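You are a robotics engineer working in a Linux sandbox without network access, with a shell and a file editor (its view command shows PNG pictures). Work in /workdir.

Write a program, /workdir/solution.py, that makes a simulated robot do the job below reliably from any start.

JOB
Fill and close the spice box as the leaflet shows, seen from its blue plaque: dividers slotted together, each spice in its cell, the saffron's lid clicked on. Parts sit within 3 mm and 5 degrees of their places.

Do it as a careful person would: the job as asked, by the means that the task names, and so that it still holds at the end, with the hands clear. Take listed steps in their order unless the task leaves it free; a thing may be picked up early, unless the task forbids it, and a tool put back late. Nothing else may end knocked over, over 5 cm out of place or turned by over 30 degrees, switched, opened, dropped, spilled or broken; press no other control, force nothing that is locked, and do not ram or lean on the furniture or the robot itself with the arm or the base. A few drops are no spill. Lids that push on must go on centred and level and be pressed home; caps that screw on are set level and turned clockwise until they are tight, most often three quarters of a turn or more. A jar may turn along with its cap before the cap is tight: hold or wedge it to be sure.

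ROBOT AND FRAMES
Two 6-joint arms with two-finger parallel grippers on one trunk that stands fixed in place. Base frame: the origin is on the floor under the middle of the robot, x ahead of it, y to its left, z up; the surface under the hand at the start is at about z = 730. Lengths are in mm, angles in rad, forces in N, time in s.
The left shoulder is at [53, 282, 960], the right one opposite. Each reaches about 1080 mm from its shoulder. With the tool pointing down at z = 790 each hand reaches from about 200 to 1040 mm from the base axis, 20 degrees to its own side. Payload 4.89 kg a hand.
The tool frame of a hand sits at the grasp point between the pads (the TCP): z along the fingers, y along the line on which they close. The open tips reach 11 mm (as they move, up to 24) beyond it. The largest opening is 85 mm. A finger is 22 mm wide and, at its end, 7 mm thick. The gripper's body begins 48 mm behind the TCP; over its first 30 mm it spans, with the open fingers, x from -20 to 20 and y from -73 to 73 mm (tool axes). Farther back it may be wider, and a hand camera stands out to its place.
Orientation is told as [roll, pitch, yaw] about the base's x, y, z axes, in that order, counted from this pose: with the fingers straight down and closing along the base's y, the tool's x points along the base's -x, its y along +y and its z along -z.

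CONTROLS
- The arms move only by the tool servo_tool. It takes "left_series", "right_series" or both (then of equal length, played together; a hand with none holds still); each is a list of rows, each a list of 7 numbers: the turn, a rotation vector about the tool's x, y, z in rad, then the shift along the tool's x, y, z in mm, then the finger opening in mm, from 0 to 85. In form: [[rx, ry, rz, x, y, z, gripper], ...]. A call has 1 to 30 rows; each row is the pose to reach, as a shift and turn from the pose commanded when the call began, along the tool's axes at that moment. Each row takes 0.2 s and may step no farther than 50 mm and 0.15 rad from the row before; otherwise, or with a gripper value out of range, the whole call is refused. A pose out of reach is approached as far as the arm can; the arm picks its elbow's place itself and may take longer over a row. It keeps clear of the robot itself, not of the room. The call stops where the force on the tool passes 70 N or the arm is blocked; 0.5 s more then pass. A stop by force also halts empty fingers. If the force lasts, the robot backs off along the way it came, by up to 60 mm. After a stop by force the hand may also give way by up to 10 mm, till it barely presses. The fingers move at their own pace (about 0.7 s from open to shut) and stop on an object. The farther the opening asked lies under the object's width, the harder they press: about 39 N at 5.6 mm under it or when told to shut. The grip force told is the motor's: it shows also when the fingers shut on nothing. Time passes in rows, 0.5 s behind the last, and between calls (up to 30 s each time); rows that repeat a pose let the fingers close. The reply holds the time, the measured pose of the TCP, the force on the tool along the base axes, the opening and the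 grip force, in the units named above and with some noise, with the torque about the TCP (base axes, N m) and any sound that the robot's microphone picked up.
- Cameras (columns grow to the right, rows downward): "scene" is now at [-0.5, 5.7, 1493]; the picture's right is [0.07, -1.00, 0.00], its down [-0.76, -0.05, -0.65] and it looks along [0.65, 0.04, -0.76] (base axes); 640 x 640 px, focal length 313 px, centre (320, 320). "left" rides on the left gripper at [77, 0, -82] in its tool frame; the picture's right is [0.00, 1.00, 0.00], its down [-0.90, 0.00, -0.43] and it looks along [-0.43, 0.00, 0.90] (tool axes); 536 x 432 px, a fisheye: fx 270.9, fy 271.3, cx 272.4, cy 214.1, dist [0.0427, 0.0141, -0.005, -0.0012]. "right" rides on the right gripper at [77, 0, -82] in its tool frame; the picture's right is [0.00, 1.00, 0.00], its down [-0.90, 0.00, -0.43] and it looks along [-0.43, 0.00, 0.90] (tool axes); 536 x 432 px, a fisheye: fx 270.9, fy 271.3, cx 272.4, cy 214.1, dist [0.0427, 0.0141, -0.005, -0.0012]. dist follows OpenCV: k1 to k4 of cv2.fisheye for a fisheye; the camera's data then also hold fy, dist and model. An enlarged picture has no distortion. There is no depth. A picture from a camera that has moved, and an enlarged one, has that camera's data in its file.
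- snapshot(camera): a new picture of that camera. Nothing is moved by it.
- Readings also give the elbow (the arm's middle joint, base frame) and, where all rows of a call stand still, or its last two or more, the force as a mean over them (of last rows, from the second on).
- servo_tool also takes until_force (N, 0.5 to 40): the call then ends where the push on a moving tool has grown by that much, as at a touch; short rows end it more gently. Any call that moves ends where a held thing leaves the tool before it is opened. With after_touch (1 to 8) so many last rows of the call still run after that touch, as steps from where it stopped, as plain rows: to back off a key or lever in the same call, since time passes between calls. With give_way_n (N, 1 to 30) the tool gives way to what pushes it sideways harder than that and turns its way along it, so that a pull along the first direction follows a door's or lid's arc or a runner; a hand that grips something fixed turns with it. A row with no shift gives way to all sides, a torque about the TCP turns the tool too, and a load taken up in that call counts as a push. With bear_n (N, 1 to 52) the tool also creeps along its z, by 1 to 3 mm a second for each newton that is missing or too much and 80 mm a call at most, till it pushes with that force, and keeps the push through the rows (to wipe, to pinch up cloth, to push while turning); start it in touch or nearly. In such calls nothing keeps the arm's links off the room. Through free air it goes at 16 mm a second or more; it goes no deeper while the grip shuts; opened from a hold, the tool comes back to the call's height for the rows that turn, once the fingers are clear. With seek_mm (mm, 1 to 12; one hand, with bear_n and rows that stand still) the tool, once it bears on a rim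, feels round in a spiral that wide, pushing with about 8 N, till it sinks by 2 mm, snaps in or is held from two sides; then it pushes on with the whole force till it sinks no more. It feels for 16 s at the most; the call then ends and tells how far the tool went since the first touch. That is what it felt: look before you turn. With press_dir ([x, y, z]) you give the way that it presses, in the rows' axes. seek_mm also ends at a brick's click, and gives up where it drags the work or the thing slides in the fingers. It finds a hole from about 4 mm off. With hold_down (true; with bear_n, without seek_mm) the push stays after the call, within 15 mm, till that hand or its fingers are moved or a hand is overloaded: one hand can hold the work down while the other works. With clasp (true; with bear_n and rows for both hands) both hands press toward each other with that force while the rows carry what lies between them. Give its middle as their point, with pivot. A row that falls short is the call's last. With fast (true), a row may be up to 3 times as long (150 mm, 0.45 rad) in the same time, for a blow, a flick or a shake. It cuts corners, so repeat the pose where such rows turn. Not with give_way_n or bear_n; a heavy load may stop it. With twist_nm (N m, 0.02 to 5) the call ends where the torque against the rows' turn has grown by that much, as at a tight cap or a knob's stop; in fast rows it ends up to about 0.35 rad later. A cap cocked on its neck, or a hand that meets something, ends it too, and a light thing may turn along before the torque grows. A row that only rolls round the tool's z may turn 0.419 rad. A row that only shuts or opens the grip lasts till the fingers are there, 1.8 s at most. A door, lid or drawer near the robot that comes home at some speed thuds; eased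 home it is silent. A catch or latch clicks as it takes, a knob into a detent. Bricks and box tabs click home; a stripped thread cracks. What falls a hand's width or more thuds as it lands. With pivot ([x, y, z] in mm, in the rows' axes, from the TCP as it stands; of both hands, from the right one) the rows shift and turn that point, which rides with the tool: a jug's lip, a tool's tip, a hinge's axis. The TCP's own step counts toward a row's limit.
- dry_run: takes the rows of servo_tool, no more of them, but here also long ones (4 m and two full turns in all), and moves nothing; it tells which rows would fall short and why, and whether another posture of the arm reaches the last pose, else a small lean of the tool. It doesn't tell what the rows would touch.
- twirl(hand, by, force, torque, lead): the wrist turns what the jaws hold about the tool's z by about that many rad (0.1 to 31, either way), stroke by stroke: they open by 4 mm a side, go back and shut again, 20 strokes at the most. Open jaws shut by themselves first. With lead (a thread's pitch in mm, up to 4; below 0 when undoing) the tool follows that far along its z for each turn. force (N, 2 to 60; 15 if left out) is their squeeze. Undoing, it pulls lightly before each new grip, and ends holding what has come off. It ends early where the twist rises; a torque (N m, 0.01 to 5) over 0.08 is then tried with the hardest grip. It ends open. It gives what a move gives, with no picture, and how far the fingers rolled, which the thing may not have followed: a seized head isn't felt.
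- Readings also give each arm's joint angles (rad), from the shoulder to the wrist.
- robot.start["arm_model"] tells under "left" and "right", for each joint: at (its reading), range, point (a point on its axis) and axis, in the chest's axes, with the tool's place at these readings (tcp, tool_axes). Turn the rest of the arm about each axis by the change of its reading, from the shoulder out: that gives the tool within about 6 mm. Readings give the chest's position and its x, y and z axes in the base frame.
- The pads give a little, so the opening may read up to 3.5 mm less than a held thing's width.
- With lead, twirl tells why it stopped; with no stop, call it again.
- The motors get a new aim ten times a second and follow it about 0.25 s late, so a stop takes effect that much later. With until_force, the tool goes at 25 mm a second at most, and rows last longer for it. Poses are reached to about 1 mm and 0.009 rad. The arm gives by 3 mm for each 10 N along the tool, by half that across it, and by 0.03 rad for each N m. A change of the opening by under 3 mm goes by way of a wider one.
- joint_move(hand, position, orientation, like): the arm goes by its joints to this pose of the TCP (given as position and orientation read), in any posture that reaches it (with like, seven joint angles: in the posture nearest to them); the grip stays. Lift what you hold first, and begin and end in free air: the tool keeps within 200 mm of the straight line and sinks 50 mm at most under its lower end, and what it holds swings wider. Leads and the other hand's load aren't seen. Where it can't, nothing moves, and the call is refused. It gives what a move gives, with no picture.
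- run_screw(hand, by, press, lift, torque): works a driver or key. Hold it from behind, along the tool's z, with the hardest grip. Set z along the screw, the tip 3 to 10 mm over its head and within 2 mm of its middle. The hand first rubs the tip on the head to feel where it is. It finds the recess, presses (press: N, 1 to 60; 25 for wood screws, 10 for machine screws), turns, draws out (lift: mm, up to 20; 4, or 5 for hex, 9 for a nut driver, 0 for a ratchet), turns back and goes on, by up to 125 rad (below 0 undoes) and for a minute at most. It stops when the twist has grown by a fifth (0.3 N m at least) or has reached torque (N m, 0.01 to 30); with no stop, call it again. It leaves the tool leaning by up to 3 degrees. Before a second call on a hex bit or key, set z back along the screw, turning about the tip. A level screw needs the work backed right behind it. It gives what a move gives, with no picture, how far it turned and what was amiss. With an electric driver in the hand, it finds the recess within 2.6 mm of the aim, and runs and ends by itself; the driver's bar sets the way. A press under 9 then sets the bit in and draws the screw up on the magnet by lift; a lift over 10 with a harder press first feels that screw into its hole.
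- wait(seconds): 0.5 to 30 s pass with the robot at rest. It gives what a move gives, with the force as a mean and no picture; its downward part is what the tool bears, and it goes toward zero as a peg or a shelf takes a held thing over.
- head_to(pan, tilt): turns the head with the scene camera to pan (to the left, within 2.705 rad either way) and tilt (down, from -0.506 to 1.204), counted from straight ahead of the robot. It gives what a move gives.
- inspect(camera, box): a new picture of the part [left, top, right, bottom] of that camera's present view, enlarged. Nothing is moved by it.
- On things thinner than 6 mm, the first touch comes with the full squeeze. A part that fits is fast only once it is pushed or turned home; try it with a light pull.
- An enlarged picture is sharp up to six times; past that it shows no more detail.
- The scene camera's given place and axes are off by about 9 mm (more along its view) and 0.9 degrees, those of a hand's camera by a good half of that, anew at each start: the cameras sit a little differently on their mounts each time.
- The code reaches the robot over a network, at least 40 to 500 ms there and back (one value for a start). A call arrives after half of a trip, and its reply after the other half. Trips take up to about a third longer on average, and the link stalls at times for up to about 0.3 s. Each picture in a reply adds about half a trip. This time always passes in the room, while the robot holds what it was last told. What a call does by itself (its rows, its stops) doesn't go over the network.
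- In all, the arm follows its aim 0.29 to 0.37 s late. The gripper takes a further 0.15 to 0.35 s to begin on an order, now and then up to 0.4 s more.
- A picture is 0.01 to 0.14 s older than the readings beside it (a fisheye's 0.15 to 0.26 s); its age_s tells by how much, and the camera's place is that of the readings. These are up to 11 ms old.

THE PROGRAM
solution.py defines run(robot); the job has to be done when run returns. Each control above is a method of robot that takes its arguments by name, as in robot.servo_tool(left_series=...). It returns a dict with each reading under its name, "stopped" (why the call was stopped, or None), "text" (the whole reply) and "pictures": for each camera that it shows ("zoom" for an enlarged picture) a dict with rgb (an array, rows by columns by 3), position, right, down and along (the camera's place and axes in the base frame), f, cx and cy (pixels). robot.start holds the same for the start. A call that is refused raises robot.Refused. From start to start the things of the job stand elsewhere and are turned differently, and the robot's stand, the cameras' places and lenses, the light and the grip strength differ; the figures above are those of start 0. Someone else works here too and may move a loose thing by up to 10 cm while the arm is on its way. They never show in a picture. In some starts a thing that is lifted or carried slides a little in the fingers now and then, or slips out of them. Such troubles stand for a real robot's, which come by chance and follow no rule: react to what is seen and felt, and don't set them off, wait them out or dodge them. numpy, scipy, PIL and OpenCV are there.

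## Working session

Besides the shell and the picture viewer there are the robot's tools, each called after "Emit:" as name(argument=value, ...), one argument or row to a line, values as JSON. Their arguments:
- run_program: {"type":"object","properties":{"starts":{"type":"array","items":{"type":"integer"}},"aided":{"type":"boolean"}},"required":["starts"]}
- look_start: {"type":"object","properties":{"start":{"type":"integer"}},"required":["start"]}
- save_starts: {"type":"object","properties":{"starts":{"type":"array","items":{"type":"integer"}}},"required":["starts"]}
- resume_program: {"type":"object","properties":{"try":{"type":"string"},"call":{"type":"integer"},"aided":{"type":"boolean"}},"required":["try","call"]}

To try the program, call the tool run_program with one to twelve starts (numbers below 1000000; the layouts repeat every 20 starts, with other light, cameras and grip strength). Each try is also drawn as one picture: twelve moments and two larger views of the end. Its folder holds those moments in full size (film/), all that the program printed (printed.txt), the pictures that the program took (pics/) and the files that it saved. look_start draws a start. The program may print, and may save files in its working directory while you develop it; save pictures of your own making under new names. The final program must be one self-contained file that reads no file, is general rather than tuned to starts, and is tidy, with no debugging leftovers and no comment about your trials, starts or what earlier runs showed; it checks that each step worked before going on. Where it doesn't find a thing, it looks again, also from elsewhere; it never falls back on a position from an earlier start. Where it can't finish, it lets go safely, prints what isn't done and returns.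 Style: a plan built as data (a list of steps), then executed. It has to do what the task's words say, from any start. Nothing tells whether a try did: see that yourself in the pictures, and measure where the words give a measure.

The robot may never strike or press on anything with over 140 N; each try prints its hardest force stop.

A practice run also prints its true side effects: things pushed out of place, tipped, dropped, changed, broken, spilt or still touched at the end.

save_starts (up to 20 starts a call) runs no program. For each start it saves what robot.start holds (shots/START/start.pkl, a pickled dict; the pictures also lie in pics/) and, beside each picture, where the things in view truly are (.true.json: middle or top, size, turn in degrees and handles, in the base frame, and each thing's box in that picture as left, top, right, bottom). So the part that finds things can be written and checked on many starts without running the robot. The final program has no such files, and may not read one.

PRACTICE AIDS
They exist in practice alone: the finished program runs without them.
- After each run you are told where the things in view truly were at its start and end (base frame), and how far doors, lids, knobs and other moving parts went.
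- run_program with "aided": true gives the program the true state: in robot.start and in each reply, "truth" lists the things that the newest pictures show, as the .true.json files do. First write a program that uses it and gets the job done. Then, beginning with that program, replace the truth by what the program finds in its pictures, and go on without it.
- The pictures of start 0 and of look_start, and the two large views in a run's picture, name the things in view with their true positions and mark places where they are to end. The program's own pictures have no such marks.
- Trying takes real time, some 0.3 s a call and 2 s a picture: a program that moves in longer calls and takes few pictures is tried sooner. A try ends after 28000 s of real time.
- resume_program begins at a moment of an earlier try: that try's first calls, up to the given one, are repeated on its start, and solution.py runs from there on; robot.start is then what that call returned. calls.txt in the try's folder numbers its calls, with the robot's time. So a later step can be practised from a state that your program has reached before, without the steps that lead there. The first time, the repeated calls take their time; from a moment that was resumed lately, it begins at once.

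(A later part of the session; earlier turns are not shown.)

Emit:
run_program(
  starts=[136,137,138,139,140,141,142,143,144,145,146,147],
)

```text
start 136: the program ran to its end; ended at 1217 s after 648 calls; force stops 0; side effects: none; picture: runs/040_start136/film.png
truly, at the start (base frame, mm): spice box middle [719.0, 70.0, 748.0], turned -90.0 degrees; dark divider middle [607.0, 305.0, 750.0], turned -79.0 degrees; dark divider middle [636.0, 310.0, 750.0], turned -79.0 degrees; pale divider middle [665.0, 316.0, 750.0], turned -79.0 degrees; pale divider middle [695.0, 321.0, 750.0], turned -79.0 degrees; turmeric cup middle [591.0, -211.0, 753.0], turned 180.0 degrees; chilli cup middle [443.0, -241.0, 753.0], turned 125.0 degrees; cumin cup middle [819.0, -196.0, 753.0], turned 25.0 degrees; cardamom cup middle [711.0, -195.0, 753.0], turned 5.0 degrees; saffron cup middle [743.0, -295.0, 753.0], turned 168.0 degrees; salt cup middle [649.0, -91.0, 753.0], turned -116.0 degrees; nigella cup middle [551.0, 49.0, 753.0], turned 58.0 degrees; rose petal cup middle [872.0, 156.0, 753.0], turned 179.0 degrees; sumac cup middle [499.0, -47.0, 753.0], turned -111.0 degrees; spice box lid middle [908.0, 336.0, 761.0], turned 124.0 degrees; saffron cup lid middle [811.0, -114.0, 736.0], turned 97.0 degrees
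truly, at the end (base frame, mm): spice box middle [718.0, 72.0, 748.0], turned -90.0 degrees; dark divider middle [748.0, 72.0, 752.0], turned -90.0 degrees; dark divider middle [689.0, 72.0, 752.0], turned -90.0 degrees; pale divider middle [718.0, 101.0, 752.0], turned 0.0 degrees; pale divider middle [719.0, 43.0, 752.0], turned 0.0 degrees; turmeric cup middle [659.0, 131.0, 760.0], turned -135.0 degrees; chilli cup middle [658.0, 71.0, 760.0], turned 169.0 degrees; cumin cup middle [658.0, 13.0, 760.0], turned 66.0 degrees; cardamom cup middle [717.0, 130.0, 760.0], turned 51.0 degrees; saffron cup middle [719.0, 72.0, 760.0], turned 124.0 degrees; salt cup middle [718.0, 12.0, 760.0], turned -132.0 degrees; nigella cup middle [778.0, 131.0, 760.0], turned 12.0 degrees; rose petal cup middle [775.0, 71.0, 760.0], turned -167.0 degrees; sumac cup middle [777.0, 13.0, 760.0], turned -156.0 degrees; spice box lid middle [719.0, 72.0, 791.0], turned 90.0 degrees; saffron cup lid middle [719.0, 72.0, 780.0], turned 143.0 degrees
put the cumin in its cell: the part slipped out of the fingers
The box is filled and closed.

start 137: the program ran to its end; ended at 1611 s after 804 calls; force stops 0; side effects: none; picture: runs/040_start137/film.png
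truly, at the start (base frame, mm): spice box middle [670.0, 197.0, 748.0], turned -89.0 degrees; dark divider middle [512.0, 433.0, 750.0], turned -89.0 degrees; dark divider middle [542.0, 433.0, 750.0], turned -89.0 degrees; pale divider middle [572.0, 434.0, 750.0], turned -89.0 degrees; pale divider middle [602.0, 434.0, 750.0], turned -89.0 degrees; turmeric cup middle [570.0, 41.0, 753.0], turned -81.0 degrees; chilli cup middle [606.0, -112.0, 753.0], turned -80.0 degrees; cumin cup middle [683.0, -141.0, 753.0], turned -87.0 degrees; cardamom cup middle [475.0, 257.0, 753.0], turned -4.0 degrees; saffron cup middle [839.0, -202.0, 753.0], turned 90.0 degrees; salt cup middle [734.0, -30.0, 753.0], turned -44.0 degrees; nigella cup middle [567.0, -205.0, 753.0], turned -34.0 degrees; rose petal cup middle [823.0, 38.0, 753.0], turned 116.0 degrees; sumac cup middle [426.0, -90.0, 753.0], turned 121.0 degrees; spice box lid middle [811.0, 428.0, 761.0], turned -84.0 degrees; saffron cup lid middle [838.0, 174.0, 736.0], turned 92.0 degrees
truly, at the end (base frame, mm): spice box middle [668.0, 196.0, 748.0], turned -88.0 degrees; dark divider middle [698.0, 197.0, 752.0], turned -88.0 degrees; dark divider middle [639.0, 195.0, 752.0], turned -88.0 degrees; pale divider middle [667.0, 225.0, 752.0], turned 1.0 degrees; pale divider middle [669.0, 166.0, 752.0], turned 2.0 degrees; turmeric cup middle [608.0, 253.0, 760.0], turned -63.0 degrees; chilli cup middle [609.0, 195.0, 760.0], turned -123.0 degrees; cumin cup middle [610.0, 136.0, 760.0], turned -130.0 degrees; cardamom cup middle [666.0, 255.0, 760.0], turned -32.0 degrees; saffron cup middle [669.0, 196.0, 760.0], turned 46.0 degrees; salt cup middle [670.0, 137.0, 760.0], turned -87.0 degrees; nigella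 cup middle [725.0, 257.0, 760.0], turned -77.0 degrees; rose petal cup middle [727.0, 197.0, 760.0], turned 75.0 degrees; sumac cup middle [729.0, 139.0, 760.0], turned 78.0 degrees; spice box lid middle [668.0, 196.0, 791.0], turned -89.0 degrees; saffron cup lid middle [669.0, 196.0, 780.0], turned 85.0 degrees
put the cardamom in its cell: the part slipped out of the fingers
put the cardamom in its cell: the part slipped out of the fingers
click the saffron's lid on: the fingers shut to 0 mm, not 54 mm
The box is filled and closed.

start 138: the program ran to its end; ended at 1054 s after 555 calls; force stops 0; side effects: none; picture: runs/040_start138/film.png
truly, at the start (base frame, mm): spice box middle [654.0, 127.0, 748.0], turned -8.0 degrees; dark divider middle [480.0, 400.0, 750.0], turned -86.0 degrees; dark divider middle [510.0, 402.0, 750.0], turned -86.0 degrees; pale divider middle [540.0, 404.0, 750.0], turned -86.0 degrees; pale divider middle [570.0, 407.0, 750.0], turned -86.0 degrees; turmeric cup middle [828.0, -277.0, 753.0], turned -93.0 degrees; chilli cup middle [782.0, -150.0, 753.0], turned 156.0 degrees; cumin cup middle [484.0, -147.0, 753.0], turned 105.0 degrees; cardamom cup middle [407.0, 87.0, 753.0], turned -1.0 degrees; saffron cup middle [702.0, -41.0, 753.0], turned 70.0 degrees; salt cup middle [579.0, -76.0, 753.0], turned 24.0 degrees; nigella cup middle [402.0, -18.0, 753.0], turned 68.0 degrees; rose petal cup middle [538.0, -253.0, 753.0], turned 22.0 degrees; sumac cup middle [741.0, -278.0, 753.0], turned 108.0 degrees; spice box lid middle [769.0, 403.0, 761.0], turned -89.0 degrees; saffron cup lid middle [687.0, -136.0, 736.0], turned 178.0 degrees
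truly, at the end (base frame, mm): spice box middle [652.0, 125.0, 748.0], turned -8.0 degrees; dark divider middle [657.0, 155.0, 752.0], turned -8.0 degrees; dark divider middle [648.0, 97.0, 752.0], turned -8.0 degrees; pale divider middle [624.0, 130.0, 752.0], turned 82.0 degrees; pale divider middle [681.0, 122.0, 752.0], turned 82.0 degrees; turmeric cup middle [585.0, 75.0, 760.0], turned -57.0 degrees; chilli cup middle [643.0, 67.0, 760.0], turned -167.0 degrees; cumin cup middle [702.0, 58.0, 760.0], turned 142.0 degrees; cardamom cup middle [593.0, 134.0, 760.0], turned 36.0 degrees; saffron cup middle [653.0, 126.0, 760.0], turned 72.0 degrees; salt cup middle [710.0, 118.0, 760.0], turned 61.0 degrees; nigella cup middle [601.0, 192.0, 760.0], turned 108.0 degrees; rose petal cup middle [660.0, 183.0, 760.0], turned 58.0 degrees; sumac cup middle [718.0, 176.0, 760.0], turned 140.0 degrees; spice box lid middle [652.0, 126.0, 791.0], turned -98.0 degrees; saffron cup lid middle [653.0, 126.0, 780.0], turned -145.0 degrees
The box is filled and closed.

start 139: the program ran to its end; ended at 1218 s after 643 calls; force stops 0; side effects: none; picture: runs/040_start139/film.png
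truly, at the start (base frame, mm): spice box middle [720.0, 52.0, 748.0], turned -89.0 degrees; dark divider middle [601.0, 361.0, 750.0], turned -96.0 degrees; dark divider middle [630.0, 358.0, 750.0], turned -96.0 degrees; pale divider middle [660.0, 355.0, 750.0], turned -96.0 degrees; pale divider middle [690.0, 352.0, 750.0], turned -96.0 degrees; turmeric cup middle [706.0, -292.0, 753.0], turned -56.0 degrees; chilli cup middle [922.0, -294.0, 753.0], turned 143.0 degrees; cumin cup middle [693.0, -129.0, 753.0], turned 142.0 degrees; cardamom cup middle [560.0, 180.0, 753.0], turned -58.0 degrees; saffron cup middle [794.0, -110.0, 753.0], turned 72.0 degrees; salt cup middle [449.0, -44.0, 753.0], turned 175.0 degrees; nigella cup middle [526.0, -157.0, 753.0], turned -174.0 degrees; rose petal cup middle [574.0, -11.0, 753.0], turned -97.0 degrees; sumac cup middle [538.0, 70.0, 753.0], turned 83.0 degrees; spice box lid middle [930.0, 336.0, 761.0], turned -60.0 degrees; saffron cup lid middle [874.0, -6.0, 736.0], turned -91.0 degrees
truly, at the end (base frame, mm): spice box middle [719.0, 52.0, 748.0], turned -89.0 degrees; dark divider middle [749.0, 52.0, 752.0], turned 91.0 degrees; dark divider middle [690.0, 51.0, 752.0], turned 91.0 degrees; pale divider middle [719.0, 81.0, 752.0], turned -179.0 degrees; pale divider middle [720.0, 22.0, 752.0], turned -179.0 degrees; turmeric cup middle [658.0, 110.0, 760.0], turned -100.0 degrees; chilli cup middle [661.0, 51.0, 760.0], turned 99.0 degrees; cumin cup middle [661.0, -8.0, 760.0], turned 102.0 degrees; cardamom cup middle [719.0, 111.0, 760.0], turned -101.0 degrees; saffron cup middle [719.0, 52.0, 760.0], turned 52.0 degrees; salt cup middle [720.0, -7.0, 760.0], turned 75.0 degrees; nigella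 cup middle [777.0, 112.0, 760.0], turned 142.0 degrees; rose petal cup middle [778.0, 53.0, 760.0], turned -141.0 degrees; sumac cup middle [779.0, -7.0, 760.0], turned 126.0 degrees; spice box lid middle [720.0, 51.0, 791.0], turned -89.0 degrees; saffron cup lid middle [719.0, 52.0, 780.0], turned -145.0 degrees
fit the left pale divider: the part slipped out of the fingers
put the sumac in its cell: the sumac is not where it should be
put the salt in its cell: the part slipped out of the fingers
The box is filled and closed.

start 140: the program ran to its end; ended at 1127 s after 602 calls; force stops 0; side effects: none; picture: runs/040_start140/film.png
truly, at the start (base frame, mm): spice box middle [619.0, 70.0, 748.0], turned -90.0 degrees; dark divider middle [423.0, 343.0, 750.0], turned -129.0 degrees; dark divider middle [447.0, 324.0, 750.0], turned -129.0 degrees; pale divider middle [470.0, 305.0, 750.0], turned -129.0 degrees; pale divider middle [494.0, 287.0, 750.0], turned -129.0 degrees; turmeric cup middle [597.0, -240.0, 753.0], turned 123.0 degrees; chilli cup middle [593.0, -316.0, 753.0], turned 83.0 degrees; cumin cup middle [446.0, -164.0, 753.0], turned 38.0 degrees; cardamom cup middle [544.0, -104.0, 753.0], turned -25.0 degrees; saffron cup middle [498.0, -242.0, 753.0], turned -6.0 degrees; salt cup middle [725.0, -104.0, 753.0], turned 179.0 degrees; nigella cup middle [445.0, 116.0, 753.0], turned 5.0 degrees; rose petal cup middle [766.0, 175.0, 753.0], turned -20.0 degrees; sumac cup middle [672.0, -174.0, 753.0], turned -5.0 degrees; spice box lid middle [810.0, 358.0, 761.0], turned -87.0 degrees; saffron cup lid middle [718.0, -289.0, 736.0], turned 111.0 degrees
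truly, at the end (base frame, mm): spice box middle [619.0, 73.0, 748.0], turned -89.0 degrees; dark divider middle [649.0, 73.0, 752.0], turned 91.0 degrees; dark divider middle [590.0, 72.0, 752.0], turned 91.0 degrees; pale divider middle [619.0, 103.0, 752.0], turned -179.0 degrees; pale divider middle [620.0, 43.0, 752.0], turned -179.0 degrees; turmeric cup middle [560.0, 130.0, 760.0], turned 79.0 degrees; chilli cup middle [560.0, 71.0, 760.0], turned 94.0 degrees; cumin cup middle [561.0, 13.0, 760.0], turned -6.0 degrees; cardamom cup middle [617.0, 132.0, 760.0], turned -69.0 degrees; saffron cup middle [619.0, 73.0, 760.0], turned -50.0 degrees; salt cup middle [621.0, 14.0, 760.0], turned 134.0 degrees; nigella cup middle [678.0, 133.0, 760.0], turned -39.0 degrees; rose petal cup middle [677.0, 75.0, 760.0], turned -42.0 degrees; sumac cup middle [679.0, 15.0, 760.0], turned -50.0 degrees; spice box lid middle [620.0, 72.0, 791.0], turned -89.0 degrees; saffron cup lid middle [619.0, 73.0, 780.0], turned 67.0 degrees
put the rose in its cell: the rose is not where it should be
The box is filled and closed.

start 141: the program ran to its end; ended at 1297 s after 670 calls; force stops 0; side effects: none; picture: runs/040_start141/film.png
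truly, at the start (base frame, mm): spice box middle [658.0, 77.0, 748.0], turned -86.0 degrees; dark divider middle [601.0, 347.0, 750.0], turned -110.0 degrees; dark divider middle [629.0, 337.0, 750.0], turned -110.0 degrees; pale divider middle [657.0, 327.0, 750.0], turned -110.0 degrees; pale divider middle [686.0, 316.0, 750.0], turned -110.0 degrees; turmeric cup middle [490.0, -159.0, 753.0], turned 152.0 degrees; chilli cup middle [813.0, -126.0, 753.0], turned 100.0 degrees; cumin cup middle [728.0, -263.0, 753.0], turned -58.0 degrees; cardamom cup middle [630.0, -217.0, 753.0], turned 111.0 degrees; saffron cup middle [626.0, -93.0, 753.0], turned 96.0 degrees; salt cup middle [478.0, -68.0, 753.0], turned 153.0 degrees; nigella cup middle [497.0, 122.0, 753.0], turned -89.0 degrees; rose petal cup middle [421.0, -246.0, 753.0], turned -179.0 degrees; sumac cup middle [716.0, -134.0, 753.0], turned -180.0 degrees; spice box lid middle [864.0, 354.0, 761.0], turned -10.0 degrees; saffron cup lid middle [825.0, 69.0, 736.0], turned -67.0 degrees
truly, at the end (base frame, mm): spice box middle [656.0, 76.0, 748.0], turned -85.0 degrees; dark divider middle [686.0, 79.0, 752.0], turned 94.0 degrees; dark divider middle [628.0, 74.0, 752.0], turned 95.0 degrees; pale divider middle [654.0, 106.0, 752.0], turned -175.0 degrees; pale divider middle [659.0, 47.0, 752.0], turned -175.0 degrees; turmeric cup middle [594.0, 130.0, 760.0], turned 111.0 degrees; chilli cup middle [598.0, 71.0, 760.0], turned 60.0 degrees; cumin cup middle [603.0, 13.0, 760.0], turned -30.0 degrees; cardamom cup middle [651.0, 136.0, 760.0], turned 70.0 degrees; saffron cup middle [656.0, 76.0, 760.0], turned 67.0 degrees; salt cup middle [662.0, 18.0, 760.0], turned 118.0 degrees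; nigella cup middle [711.0, 140.0, 760.0], turned -130.0 degrees; rose petal cup middle [716.0, 82.0, 760.0], turned 140.0 degrees; sumac cup middle [720.0, 23.0, 760.0], turned 140.0 degrees; spice box lid middle [658.0, 77.0, 791.0], turned 5.0 degrees; saffron cup lid middle [656.0, 76.0, 780.0], turned -108.0 degrees
put the cumin in its cell: the part slipped out of the fingers
The box is filled and closed.

start 142: the program ran to its end; ended at 1216 s after 570 calls; force stops 0; side effects: none; picture: runs/040_start142/film.png
truly, at the start (base frame, mm): spice box middle [509.0, 26.0, 748.0], turned -119.0 degrees; dark divider middle [571.0, 335.0, 750.0], turned -106.0 degrees; dark divider middle [600.0, 327.0, 750.0], turned -106.0 degrees; pale divider middle [629.0, 318.0, 750.0], turned -106.0 degrees; pale divider middle [658.0, 310.0, 750.0], turned -106.0 degrees; turmeric cup middle [817.0, -175.0, 753.0], turned 34.0 degrees; chilli cup middle [777.0, -44.0, 753.0], turned 138.0 degrees; cumin cup middle [706.0, 68.0, 753.0], turned -34.0 degrees; cardamom cup middle [726.0, -129.0, 753.0], turned -1.0 degrees; saffron cup middle [786.0, 42.0, 753.0], turned 78.0 degrees; salt cup middle [629.0, -226.0, 753.0], turned -24.0 degrees; nigella cup middle [728.0, -199.0, 753.0], turned -13.0 degrees; rose petal cup middle [713.0, 169.0, 753.0], turned -144.0 degrees; sumac cup middle [441.0, -300.0, 753.0], turned -105.0 degrees; spice box lid middle [887.0, 358.0, 761.0], turned -81.0 degrees; saffron cup lid middle [835.0, 132.0, 736.0], turned -89.0 degrees
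truly, at the end (base frame, mm): spice box middle [510.0, 27.0, 748.0], turned -119.0 degrees; dark divider middle [536.0, 12.0, 752.0], turned -119.0 degrees; dark divider middle [484.0, 41.0, 752.0], turned -119.0 degrees; pale divider middle [524.0, 52.0, 752.0], turned 151.0 degrees; pale divider middle [496.0, 0.0, 752.0], turned 151.0 degrees; turmeric cup middle [486.0, 105.0, 760.0], turned 50.0 degrees; chilli cup middle [457.0, 54.0, 760.0], turned 154.0 degrees; cumin cup middle [430.0, 3.0, 760.0], turned -18.0 degrees; cardamom cup middle [538.0, 78.0, 760.0], turned 14.0 degrees; saffron cup middle [511.0, 26.0, 760.0], turned 77.0 degrees; salt cup middle [482.0, -25.0, 760.0], turned -8.0 degrees; nigella cup middle [589.0, 49.0, 760.0], turned 49.0 degrees; rose petal cup middle [561.0, -3.0, 760.0], turned -128.0 degrees; sumac cup middle [531.0, -54.0, 760.0], turned -89.0 degrees; spice box lid middle [511.0, 26.0, 791.0], turned -119.0 degrees; saffron cup lid middle [511.0, 26.0, 780.0], turned -73.0 degrees
put the cardamom in its cell: the part slipped out of the fingers
The box is filled and closed.

start 143: the program ran to its end; ended at 1028 s after 552 calls; force stops 0; side effects: none; picture: runs/040_start143/film.png
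truly, at the start (base frame, mm): spice box middle [574.0, -26.0, 748.0], turned -92.0 degrees; dark divider middle [442.0, 245.0, 750.0], turned -111.0 degrees; dark divider middle [470.0, 234.0, 750.0], turned -111.0 degrees; pale divider middle [498.0, 223.0, 750.0], turned -111.0 degrees; pale divider middle [526.0, 212.0, 750.0], turned -111.0 degrees; turmeric cup middle [407.0, -352.0, 753.0], turned 80.0 degrees; chilli cup middle [409.0, -140.0, 753.0], turned -13.0 degrees; cumin cup middle [689.0, -278.0, 753.0], turned 0.0 degrees; cardamom cup middle [405.0, -43.0, 753.0], turned 132.0 degrees; saffron cup middle [507.0, -397.0, 753.0], turned -72.0 degrees; salt cup middle [590.0, -216.0, 753.0], turned 71.0 degrees; nigella cup middle [511.0, -309.0, 753.0], turned -97.0 degrees; rose petal cup middle [706.0, -170.0, 753.0], turned -177.0 degrees; sumac cup middle [322.0, -149.0, 753.0], turned 160.0 degrees; spice box lid middle [728.0, 217.0, 761.0], turned -169.0 degrees; saffron cup lid middle [725.0, 30.0, 736.0], turned 80.0 degrees
truly, at the end (base frame, mm): spice box middle [573.0, -27.0, 748.0], turned -91.0 degrees; dark divider middle [603.0, -28.0, 752.0], turned -92.0 degrees; dark divider middle [544.0, -27.0, 752.0], turned -92.0 degrees; pale divider middle [575.0, 2.0, 752.0], turned 179.0 degrees; pale divider middle [574.0, -57.0, 752.0], turned 179.0 degrees; turmeric cup middle [516.0, 32.0, 760.0], turned 124.0 degrees; chilli cup middle [514.0, -27.0, 760.0], turned 31.0 degrees; cumin cup middle [513.0, -86.0, 760.0], turned 44.0 degrees; cardamom cup middle [574.0, 31.0, 760.0], turned 170.0 degrees; saffron cup middle [574.0, -28.0, 760.0], turned -29.0 degrees; salt cup middle [572.0, -87.0, 760.0], turned 119.0 degrees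; nigella cup middle [633.0, 30.0, 760.0], turned -70.0 degrees; rose petal cup middle [632.0, -30.0, 760.0], turned -134.0 degrees; sumac cup middle [631.0, -89.0, 760.0], turned -156.0 degrees; spice box lid middle [573.0, -28.0, 791.0], turned 179.0 degrees; saffron cup lid middle [574.0, -28.0, 780.0], turned 44.0 degrees
The box is filled and closed.

start 144: the program ran to its end; ended at 1070 s after 545 calls; force stops 0; side effects: none; picture: runs/040_start144/film.png
truly, at the start (base frame, mm): spice box middle [574.0, 117.0, 748.0], turned -91.0 degrees; dark divider middle [444.0, 338.0, 750.0], turned -59.0 degrees; dark divider middle [470.0, 354.0, 750.0], turned -59.0 degrees; pale divider middle [496.0, 369.0, 750.0], turned -59.0 degrees; pale divider middle [521.0, 384.0, 750.0], turned -59.0 degrees; turmeric cup middle [612.0, -132.0, 753.0], turned -12.0 degrees; chilli cup middle [524.0, -45.0, 753.0], turned -28.0 degrees; cumin cup middle [337.0, -174.0, 753.0], turned -179.0 degrees; cardamom cup middle [270.0, 44.0, 753.0], turned -76.0 degrees; saffron cup middle [724.0, -224.0, 753.0], turned 84.0 degrees; salt cup middle [640.0, -46.0, 753.0], turned -94.0 degrees; nigella cup middle [513.0, -152.0, 753.0], turned -109.0 degrees; rose petal cup middle [422.0, 76.0, 753.0], turned 60.0 degrees; sumac cup middle [529.0, -256.0, 753.0], turned -43.0 degrees; spice box lid middle [821.0, 360.0, 761.0], turned 98.0 degrees; saffron cup lid middle [728.0, 48.0, 736.0], turned 95.0 degrees
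truly, at the end (base frame, mm): spice box middle [574.0, 117.0, 748.0], turned -91.0 degrees; dark divider middle [604.0, 116.0, 752.0], turned 88.0 degrees; dark divider middle [545.0, 118.0, 752.0], turned 88.0 degrees; pale divider middle [576.0, 146.0, 752.0], turned -2.0 degrees; pale divider middle [574.0, 87.0, 752.0], turned -1.0 degrees; turmeric cup middle [517.0, 177.0, 760.0], turned 31.0 degrees; chilli cup middle [515.0, 117.0, 760.0], turned 19.0 degrees; cumin cup middle [513.0, 59.0, 760.0], turned -136.0 degrees; cardamom cup middle [576.0, 176.0, 760.0], turned -33.0 degrees; saffron cup middle [574.0, 117.0, 760.0], turned 127.0 degrees; salt cup middle [572.0, 57.0, 760.0], turned -84.0 degrees; nigella cup middle [634.0, 173.0, 760.0], turned -61.0 degrees; rose petal cup middle [633.0, 114.0, 760.0], turned 103.0 degrees; sumac cup middle [632.0, 56.0, 760.0], turned 1.0 degrees; spice box lid middle [575.0, 117.0, 791.0], turned 88.0 degrees; saffron cup lid middle [574.0, 117.0, 780.0], turned 138.0 degrees
put the chilli in its cell: the chilli is not where it should be
The box is filled and closed.

start 145: the program ran to its end; ended at 1205 s after 583 calls; force stops 0; side effects: none; picture: runs/040_start145/film.png
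truly, at the start (base frame, mm): spice box middle [590.0, 115.0, 748.0], turned -94.0 degrees; dark divider middle [591.0, 365.0, 750.0], turned -75.0 degrees; dark divider middle [620.0, 373.0, 750.0], turned -75.0 degrees; pale divider middle [649.0, 380.0, 750.0], turned -75.0 degrees; pale divider middle [678.0, 388.0, 750.0], turned -75.0 degrees; turmeric cup middle [495.0, -160.0, 753.0], turned 11.0 degrees; chilli cup middle [764.0, -149.0, 753.0], turned -95.0 degrees; cumin cup middle [780.0, 54.0, 753.0], turned 134.0 degrees; cardamom cup middle [571.0, -146.0, 753.0], turned -180.0 degrees; saffron cup middle [974.0, -238.0, 753.0], turned 82.0 degrees; salt cup middle [516.0, -70.0, 753.0], turned 88.0 degrees; nigella cup middle [659.0, -251.0, 753.0], turned -129.0 degrees; rose petal cup middle [760.0, -60.0, 753.0], turned -82.0 degrees; sumac cup middle [836.0, -211.0, 753.0], turned 169.0 degrees; spice box lid middle [946.0, 397.0, 761.0], turned 160.0 degrees; saffron cup lid middle [754.0, 145.0, 736.0], turned -87.0 degrees
truly, at the end (base frame, mm): spice box middle [589.0, 115.0, 748.0], turned -93.0 degrees; dark divider middle [619.0, 113.0, 752.0], turned 86.0 degrees; dark divider middle [560.0, 117.0, 752.0], turned 87.0 degrees; pale divider middle [591.0, 145.0, 752.0], turned -4.0 degrees; pale divider middle [588.0, 85.0, 752.0], turned -4.0 degrees; turmeric cup middle [533.0, 177.0, 760.0], turned 53.0 degrees; chilli cup middle [529.0, 117.0, 760.0], turned -51.0 degrees; cumin cup middle [527.0, 60.0, 760.0], turned 97.0 degrees; cardamom cup middle [593.0, 173.0, 760.0], turned -138.0 degrees; saffron cup middle [589.0, 114.0, 760.0], turned 123.0 degrees; salt cup middle [585.0, 55.0, 760.0], turned 129.0 degrees; nigella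 cup middle [651.0, 169.0, 760.0], turned -87.0 degrees; rose petal cup middle [647.0, 112.0, 760.0], turned -107.0 degrees; sumac cup middle [645.0, 52.0, 760.0], turned -149.0 degrees; spice box lid middle [589.0, 114.0, 791.0], turned 177.0 degrees; saffron cup lid middle [589.0, 114.0, 780.0], turned -46.0 degrees
put the chilli in its cell: the fingers shut to 0 mm, not 49 mm
The box is filled and closed.

start 146: the program ran to its end; ended at 1244 s after 639 calls; force stops 0; side effects: none; picture: runs/040_start146/film.png
truly, at the start (base frame, mm): spice box middle [431.0, 189.0, 748.0], turned 3.0 degrees; dark divider middle [457.0, 423.0, 750.0], turned -73.0 degrees; dark divider middle [485.0, 432.0, 750.0], turned -73.0 degrees; pale divider middle [514.0, 441.0, 750.0], turned -73.0 degrees; pale divider middle [543.0, 449.0, 750.0], turned -73.0 degrees; turmeric cup middle [545.0, 15.0, 753.0], turned 145.0 degrees; chilli cup middle [446.0, 13.0, 753.0], turned 93.0 degrees; cumin cup middle [735.0, -137.0, 753.0], turned 9.0 degrees; cardamom cup middle [711.0, 250.0, 753.0], turned -5.0 degrees; saffron cup middle [784.0, -227.0, 753.0], turned 41.0 degrees; salt cup middle [635.0, 47.0, 753.0], turned 55.0 degrees; nigella cup middle [637.0, 154.0, 753.0], turned -71.0 degrees; rose petal cup middle [724.0, 124.0, 753.0], turned -9.0 degrees; sumac cup middle [491.0, -172.0, 753.0], turned -42.0 degrees; spice box lid middle [822.0, 437.0, 761.0], turned -130.0 degrees; saffron cup lid middle [740.0, 35.0, 736.0], turned 149.0 degrees
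truly, at the end (base frame, mm): spice box middle [431.0, 190.0, 748.0], turned 3.0 degrees; dark divider middle [429.0, 220.0, 752.0], turned 3.0 degrees; dark divider middle [432.0, 161.0, 752.0], turned 3.0 degrees; pale divider middle [401.0, 189.0, 752.0], turned -87.0 degrees; pale divider middle [460.0, 191.0, 752.0], turned -87.0 degrees; turmeric cup middle [374.0, 129.0, 760.0], turned 103.0 degrees; chilli cup middle [433.0, 132.0, 760.0], turned 51.0 degrees; cumin cup middle [492.0, 134.0, 760.0], turned -33.0 degrees; cardamom cup middle [371.0, 187.0, 760.0], turned -47.0 degrees; saffron cup middle [430.0, 189.0, 760.0], turned 89.0 degrees; salt cup middle [490.0, 193.0, 760.0], turned 103.0 degrees; nigella cup middle [368.0, 245.0, 760.0], turned -23.0 degrees; rose petal cup middle [427.0, 249.0, 760.0], turned 74.0 degrees; sumac cup middle [486.0, 251.0, 760.0], turned 6.0 degrees; spice box lid middle [430.0, 191.0, 791.0], turned -87.0 degrees; saffron cup lid middle [430.0, 189.0, 780.0], turned 104.0 degrees
fit the near dark divider: the part slipped out of the fingers
fit the right pale divider: the part slipped out of the fingers
The box is filled and closed.

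start 147: the program ran to its end; ended at 1038 s after 550 calls; force stops 0; side effects: none; picture: runs/040_start147/film.png
truly, at the start (base frame, mm): spice box middle [666.0, 37.0, 748.0], turned -89.0 degrees; dark divider middle [507.0, 251.0, 750.0], turned -83.0 degrees; dark divider middle [537.0, 254.0, 750.0], turned -83.0 degrees; pale divider middle [567.0, 258.0, 750.0], turned -83.0 degrees; pale divider middle [596.0, 261.0, 750.0], turned -83.0 degrees; turmeric cup middle [601.0, -250.0, 753.0], turned 38.0 degrees; chilli cup middle [579.0, -134.0, 753.0], turned 43.0 degrees; cumin cup middle [781.0, -368.0, 753.0], turned -85.0 degrees; cardamom cup middle [453.0, -336.0, 753.0], turned 71.0 degrees; saffron cup middle [801.0, -188.0, 753.0], turned 96.0 degrees; salt cup middle [488.0, 57.0, 753.0], turned -115.0 degrees; nigella cup middle [686.0, -342.0, 753.0], turned 25.0 degrees; rose petal cup middle [684.0, -118.0, 753.0], turned 134.0 degrees; sumac cup middle [705.0, -227.0, 753.0], turned 65.0 degrees; spice box lid middle [882.0, 284.0, 761.0], turned 159.0 degrees; saffron cup lid middle [826.0, 57.0, 736.0], turned 62.0 degrees
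truly, at the end (base frame, mm): spice box middle [665.0, 36.0, 748.0], turned -89.0 degrees; dark divider middle [695.0, 37.0, 752.0], turned -89.0 degrees; dark divider middle [636.0, 36.0, 752.0], turned -89.0 degrees; pale divider middle [665.0, 65.0, 752.0], turned 1.0 degrees; pale divider middle [666.0, 7.0, 752.0], turned 1.0 degrees; turmeric cup middle [605.0, 94.0, 760.0], turned -6.0 degrees; chilli cup middle [606.0, 35.0, 760.0], turned -1.0 degrees; cumin cup middle [607.0, -23.0, 760.0], turned -128.0 degrees; cardamom cup middle [663.0, 95.0, 760.0], turned 27.0 degrees; saffron cup middle [665.0, 36.0, 760.0], turned 53.0 degrees; salt cup middle [666.0, -23.0, 760.0], turned -159.0 degrees; nigella cup middle [722.0, 97.0, 760.0], turned -18.0 degrees; rose petal cup middle [724.0, 37.0, 760.0], turned 137.0 degrees; sumac cup middle [726.0, -21.0, 760.0], turned 94.0 degrees; spice box lid middle [665.0, 35.0, 791.0], turned -179.0 degrees; saffron cup lid middle [665.0, 36.0, 780.0], turned 18.0 degrees
put the sumac in its cell: the sumac is not where it should be
The box is filled and closed.
```

```bash
cd /workdir && cat dev/check.py && python3 dev/check.py <<'E'
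136: 718 72 -90 | 748 72 689 72 718 101 719 43 | 659 131 658 71 658 13 717 130 719 72 718 12 778 131 775 71 777 13 | 719 72 | 719 72
137: 668 196 -88 | 698 197 639 195 667 225 669 166 | 608 253 609 195 610 136 666 255 669 196 670 137 725 257 727 197 729 139 | 668 196 | 669 196
138: 652 125 -8 | 657 155 648 97 624 130 681 122 | 585 75 643 67 702 58 593 134 653 126 710 118 601 192 660 183 718 176 | 652 126 | 653 126
139: 719 52 -89 | 749 52 690 51 719 81 720 22 | 658 110 661 51 661 -8 719 111 719 52 720 -7 777 112 778 53 779 -7 | 720 51 | 719 52
140: 619 73 -89 | 649 73 590 72 619 103 620 43 | 560 130 560 71 561 13 617 132 619 73 621 14 678 133 677 75 679 15 | 620 72 | 619 73
141: 656 76 -85 | 686 79 628 74 654 106 659 47 | 594 130 598 71 603 13 651 136 656 76 662 18 711 140 716 82 720 23 | 658 77 | 656 76
142: 510 27 -119 | 536 12 484 41 524 52 496 0 | 486 105 457 54 430 3 538 78 511 26 482 -25 589 49 561 -3 531 -54 | 511 26 | 511 26
143: 573 -27 -91 | 603 -28 544 -27 575 2 574 -57 | 516 32 514 -27 513 -86 574 31 574 -28 572 -87 633 30 632 -30 631 -89 | 573 -28 | 574 -28
144: 574 117 -91 | 604 116 545 118 576 146 574 87 | 517 177 515 117 513 59 576 176 574 117 572 57 634 173 633 114 632 56 | 575 117 | 574 117
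145: 589 115 -93 | 619 113 560 117 591 145 588 85 | 533 177 529 117 527 60 593 173 589 114 585 55 651 169 647 112 645 52 | 589 114 | 589 114
146: 431 190 3 | 429 220 432 161 401 189 460 191 | 374 129 433 132 492 134 371 187 430 189 490 193 368 245 427 249 486 251 | 430 191 | 430 189
147: 665 36 -89 | 695 37 636 36 665 65 666 7 | 605 94 606 35 607 -23 663 95 665 36 666 -23 722 97 724 37 726 -21 | 665 35 | 665 36
E
cmp solution.py dev/final_v6.py && echo same; cmp solution.py runs/040_start147/solution.py && echo same2
```

```text
"""usage: python3 dev/check.py < file with lines: start: box x y yaw | 4 dividers x y z yaw | 9 cups x y z | lid x y z yaw | cap x y z"""
import sys,re,numpy as np
CELLS={"turmeric":(-1,1),"chilli":(-1,0),"cumin":(-1,-1),"cardamom":(0,1),"saffron":(0,0),"salt":(0,-1),"nigella":(1,1),"rose":(1,0),"sumac":(1,-1)}
for line in sys.stdin:
    if not line.strip(): continue
    tag,rest=line.split(':')
    box,div,cups,lid,cap=[np.array(p.split(),float) for p in rest.split('|')]
    div=div.reshape(4,2);cups=cups.reshape(9,2)
    c=div.mean(0);yaw=np.radians(box[2]+90)
    out=[]
    for cc in (c,box[:2]):
        e=[np.linalg.norm((p-cc)@A-59.1*np.array(k)) for p,k in zip(cups,CELLS.values())]
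        out.append(f'cups max {max(e):.1f} ({list(CELLS)[int(np.argmax(e))]})')
    d=(div-c)@A
    print(tag,out,'div',np.round(d,0).tolist(),'lid',round(np.linalg.norm(lid[:2]-c),1),'cap-saffron',round(np.linalg.norm(cap[:2]-cups[4]),1))
136 ['cups max 2.8 (rose)', 'cups max 2.3 (rose)'] div [[30.0, 0.0], [-30.0, 0.0], [-0.0, 29.0], [0.0, -29.0]] lid 0.5 cap-saffron 0.0
137 ['cups max 1.9 (cumin)', 'cups max 1.5 (cumin)'] div [[30.0, 0.0], [-29.0, 0.0], [-0.0, 29.0], [-0.0, -30.0]] lid 0.4 cap-saffron 0.0
138 ['cups max 1.7 (rose)', 'cups max 1.4 (saffron)'] div [[29.0, -0.0], [-29.0, 0.0], [-0.0, 29.0], [0.0, -29.0]] lid 0.5 cap-saffron 0.0
139 ['cups max 1.4 (turmeric)', 'cups max 1.1 (chilli)'] div [[30.0, -0.0], [-30.0, 0.0], [0.0, 30.0], [-0.0, -30.0]] lid 0.7 cap-saffron 0.0
140 ['cups max 2.0 (rose)', 'cups max 1.5 (turmeric)'] div [[29.0, -0.0], [-30.0, -0.0], [0.0, 30.0], [-0.0, -30.0]] lid 0.9 cap-saffron 0.0
141 ['cups max 1.3 (turmeric)', 'cups max 2.0 (turmeric)'] div [[29.0, -0.0], [-29.0, 0.0], [-0.0, 30.0], [-0.0, -30.0]] lid 1.3 cap-saffron 0.0
142 ['cups max 2.0 (sumac)', 'cups max 2.5 (turmeric)'] div [[30.0, 0.0], [-30.0, 0.0], [-0.0, 29.0], [0.0, -30.0]] lid 1.0 cap-saffron 0.0
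143 ['cups max 1.8 (rose)', 'cups max 2.0 (rose)'] div [[29.0, 0.0], [-30.0, -0.0], [0.0, 30.0], [1.0, -29.0]] lid 1.1 cap-saffron 0.0
144 ['cups max 2.0 (nigella)', 'cups max 2.1 (nigella)'] div [[29.0, -0.0], [-30.0, 1.0], [1.0, 29.0], [-0.0, -30.0]] lid 0.4 cap-saffron 0.0
145 ['cups max 2.0 (nigella)', 'cups max 1.9 (nigella)'] div [[30.0, -0.0], [-30.0, 0.0], [-0.0, 30.0], [0.0, -30.0]] lid 1.1 cap-saffron 0.0
146 ['cups max 1.4 (sumac)', 'cups max 1.5 (turmeric)'] div [[30.0, -0.0], [-29.0, 0.0], [0.0, 30.0], [-1.0, -29.0]] lid 0.9 cap-saffron 0.0
147 ['cups max 1.7 (nigella)', 'cups max 1.4 (sumac)'] div [[30.0, 0.0], [-29.0, 0.0], [0.0, 29.0], [-0.0, -29.0]] lid 1.3 cap-saffron 0.0
same
same2
```

```bash
cd /workdir && ls runs/040_start137/pics | sort -n | tail -12; head -3 runs/040_start137/calls.txt; python3 - <<'E'
import glob,re,cv2,numpy as np,os
rows=[]
ims=[]
for s in range(136,148):
    d=f'runs/040_start{s}/pics'
    fs=sorted(glob.glob(d+'/*_left.png'),key=lambda f:int(os.path.basename(f).split('_')[0]))
    zs=sorted(glob.glob(d+'/*_zoom.png'),key=lambda f:int(os.path.basename(f).split('_')[0]))
    lastz=int(os.path.basename(zs[-1]).split('_')[0])
    after=[f for f in fs if int(os.path.basename(f).split('_')[0])>lastz]
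    pair=[cv2.imread(after[0]),cv2.imread(fs[-1])]
    im=np.hstack([cv2.resize(p[0:300,118:418],(260,260)) for p in pair])
    cv2.putText(im,str(s),(4,20),0,0.7,(0,255,255),2)
    ims.append(im)
cv2.imwrite('tmp/ends040.png',np.vstack([np.hstack(ims[i:i+3]) for i in range(0,12,3)]))
E
```

```text
835_left.json
835_left.png
837_left.json
837_left.png
839_left.json
839_left.png
849_left.json
849_left.png
864_left.json
864_left.png
866_left.json
866_left.png
1 3.6 s servo_tool
2 7.0 s servo_tool
3 7.3 s snapshot
```

View /workdir/tmp/ends040.png

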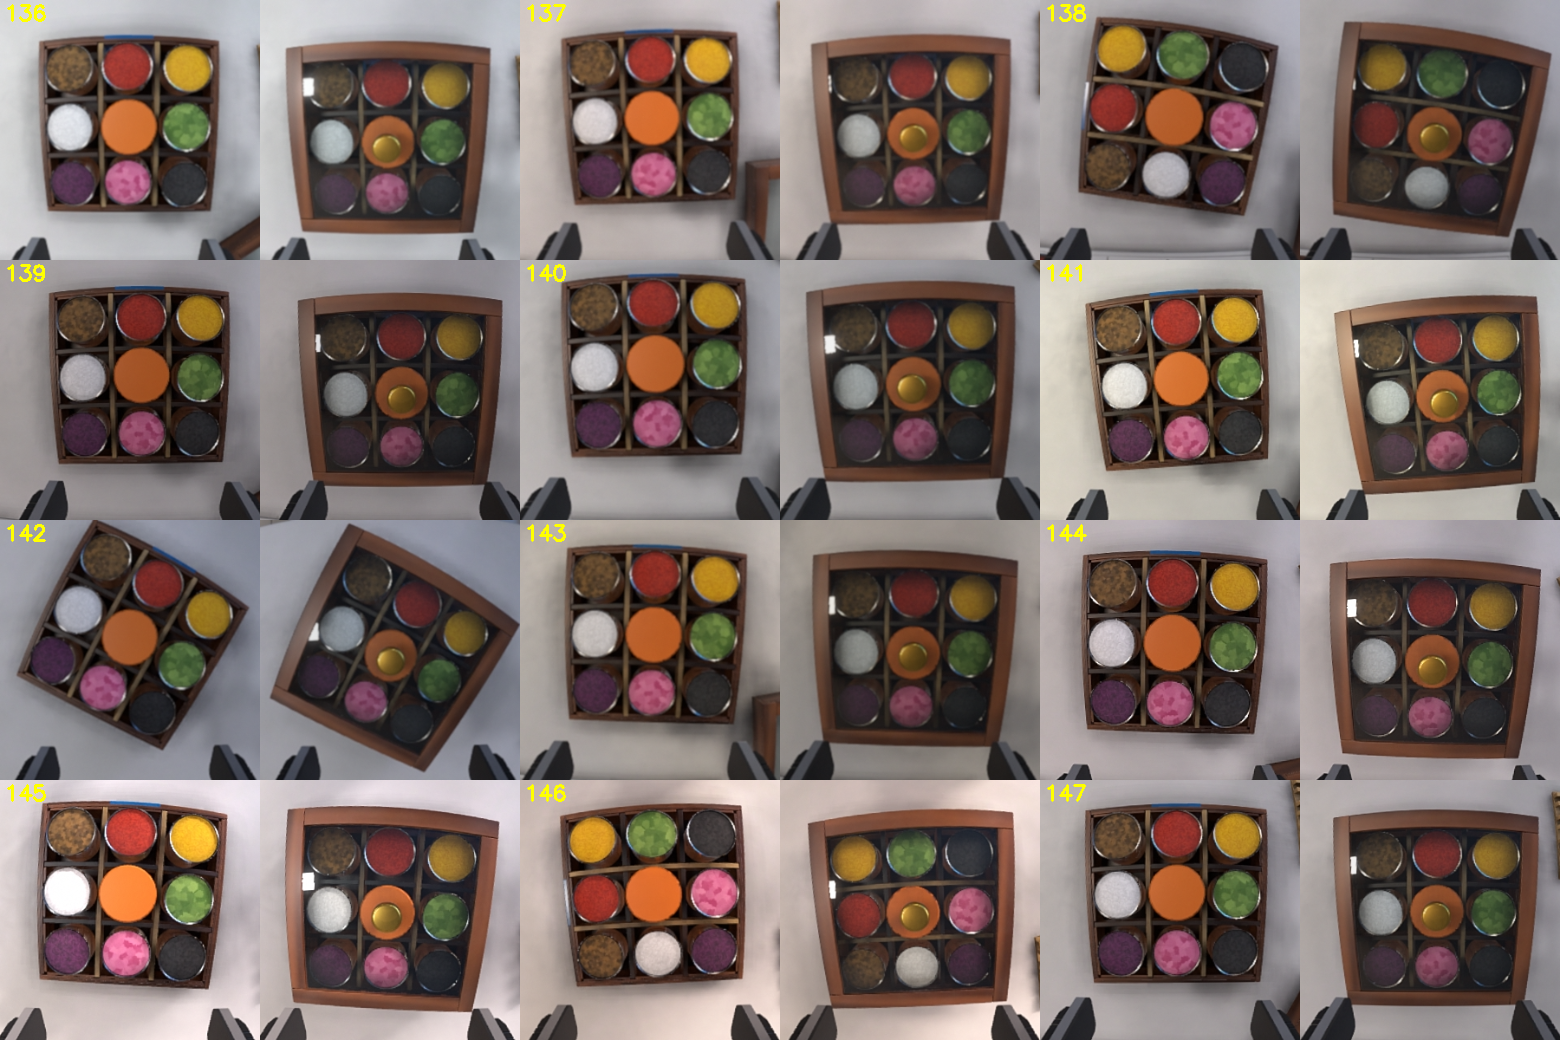

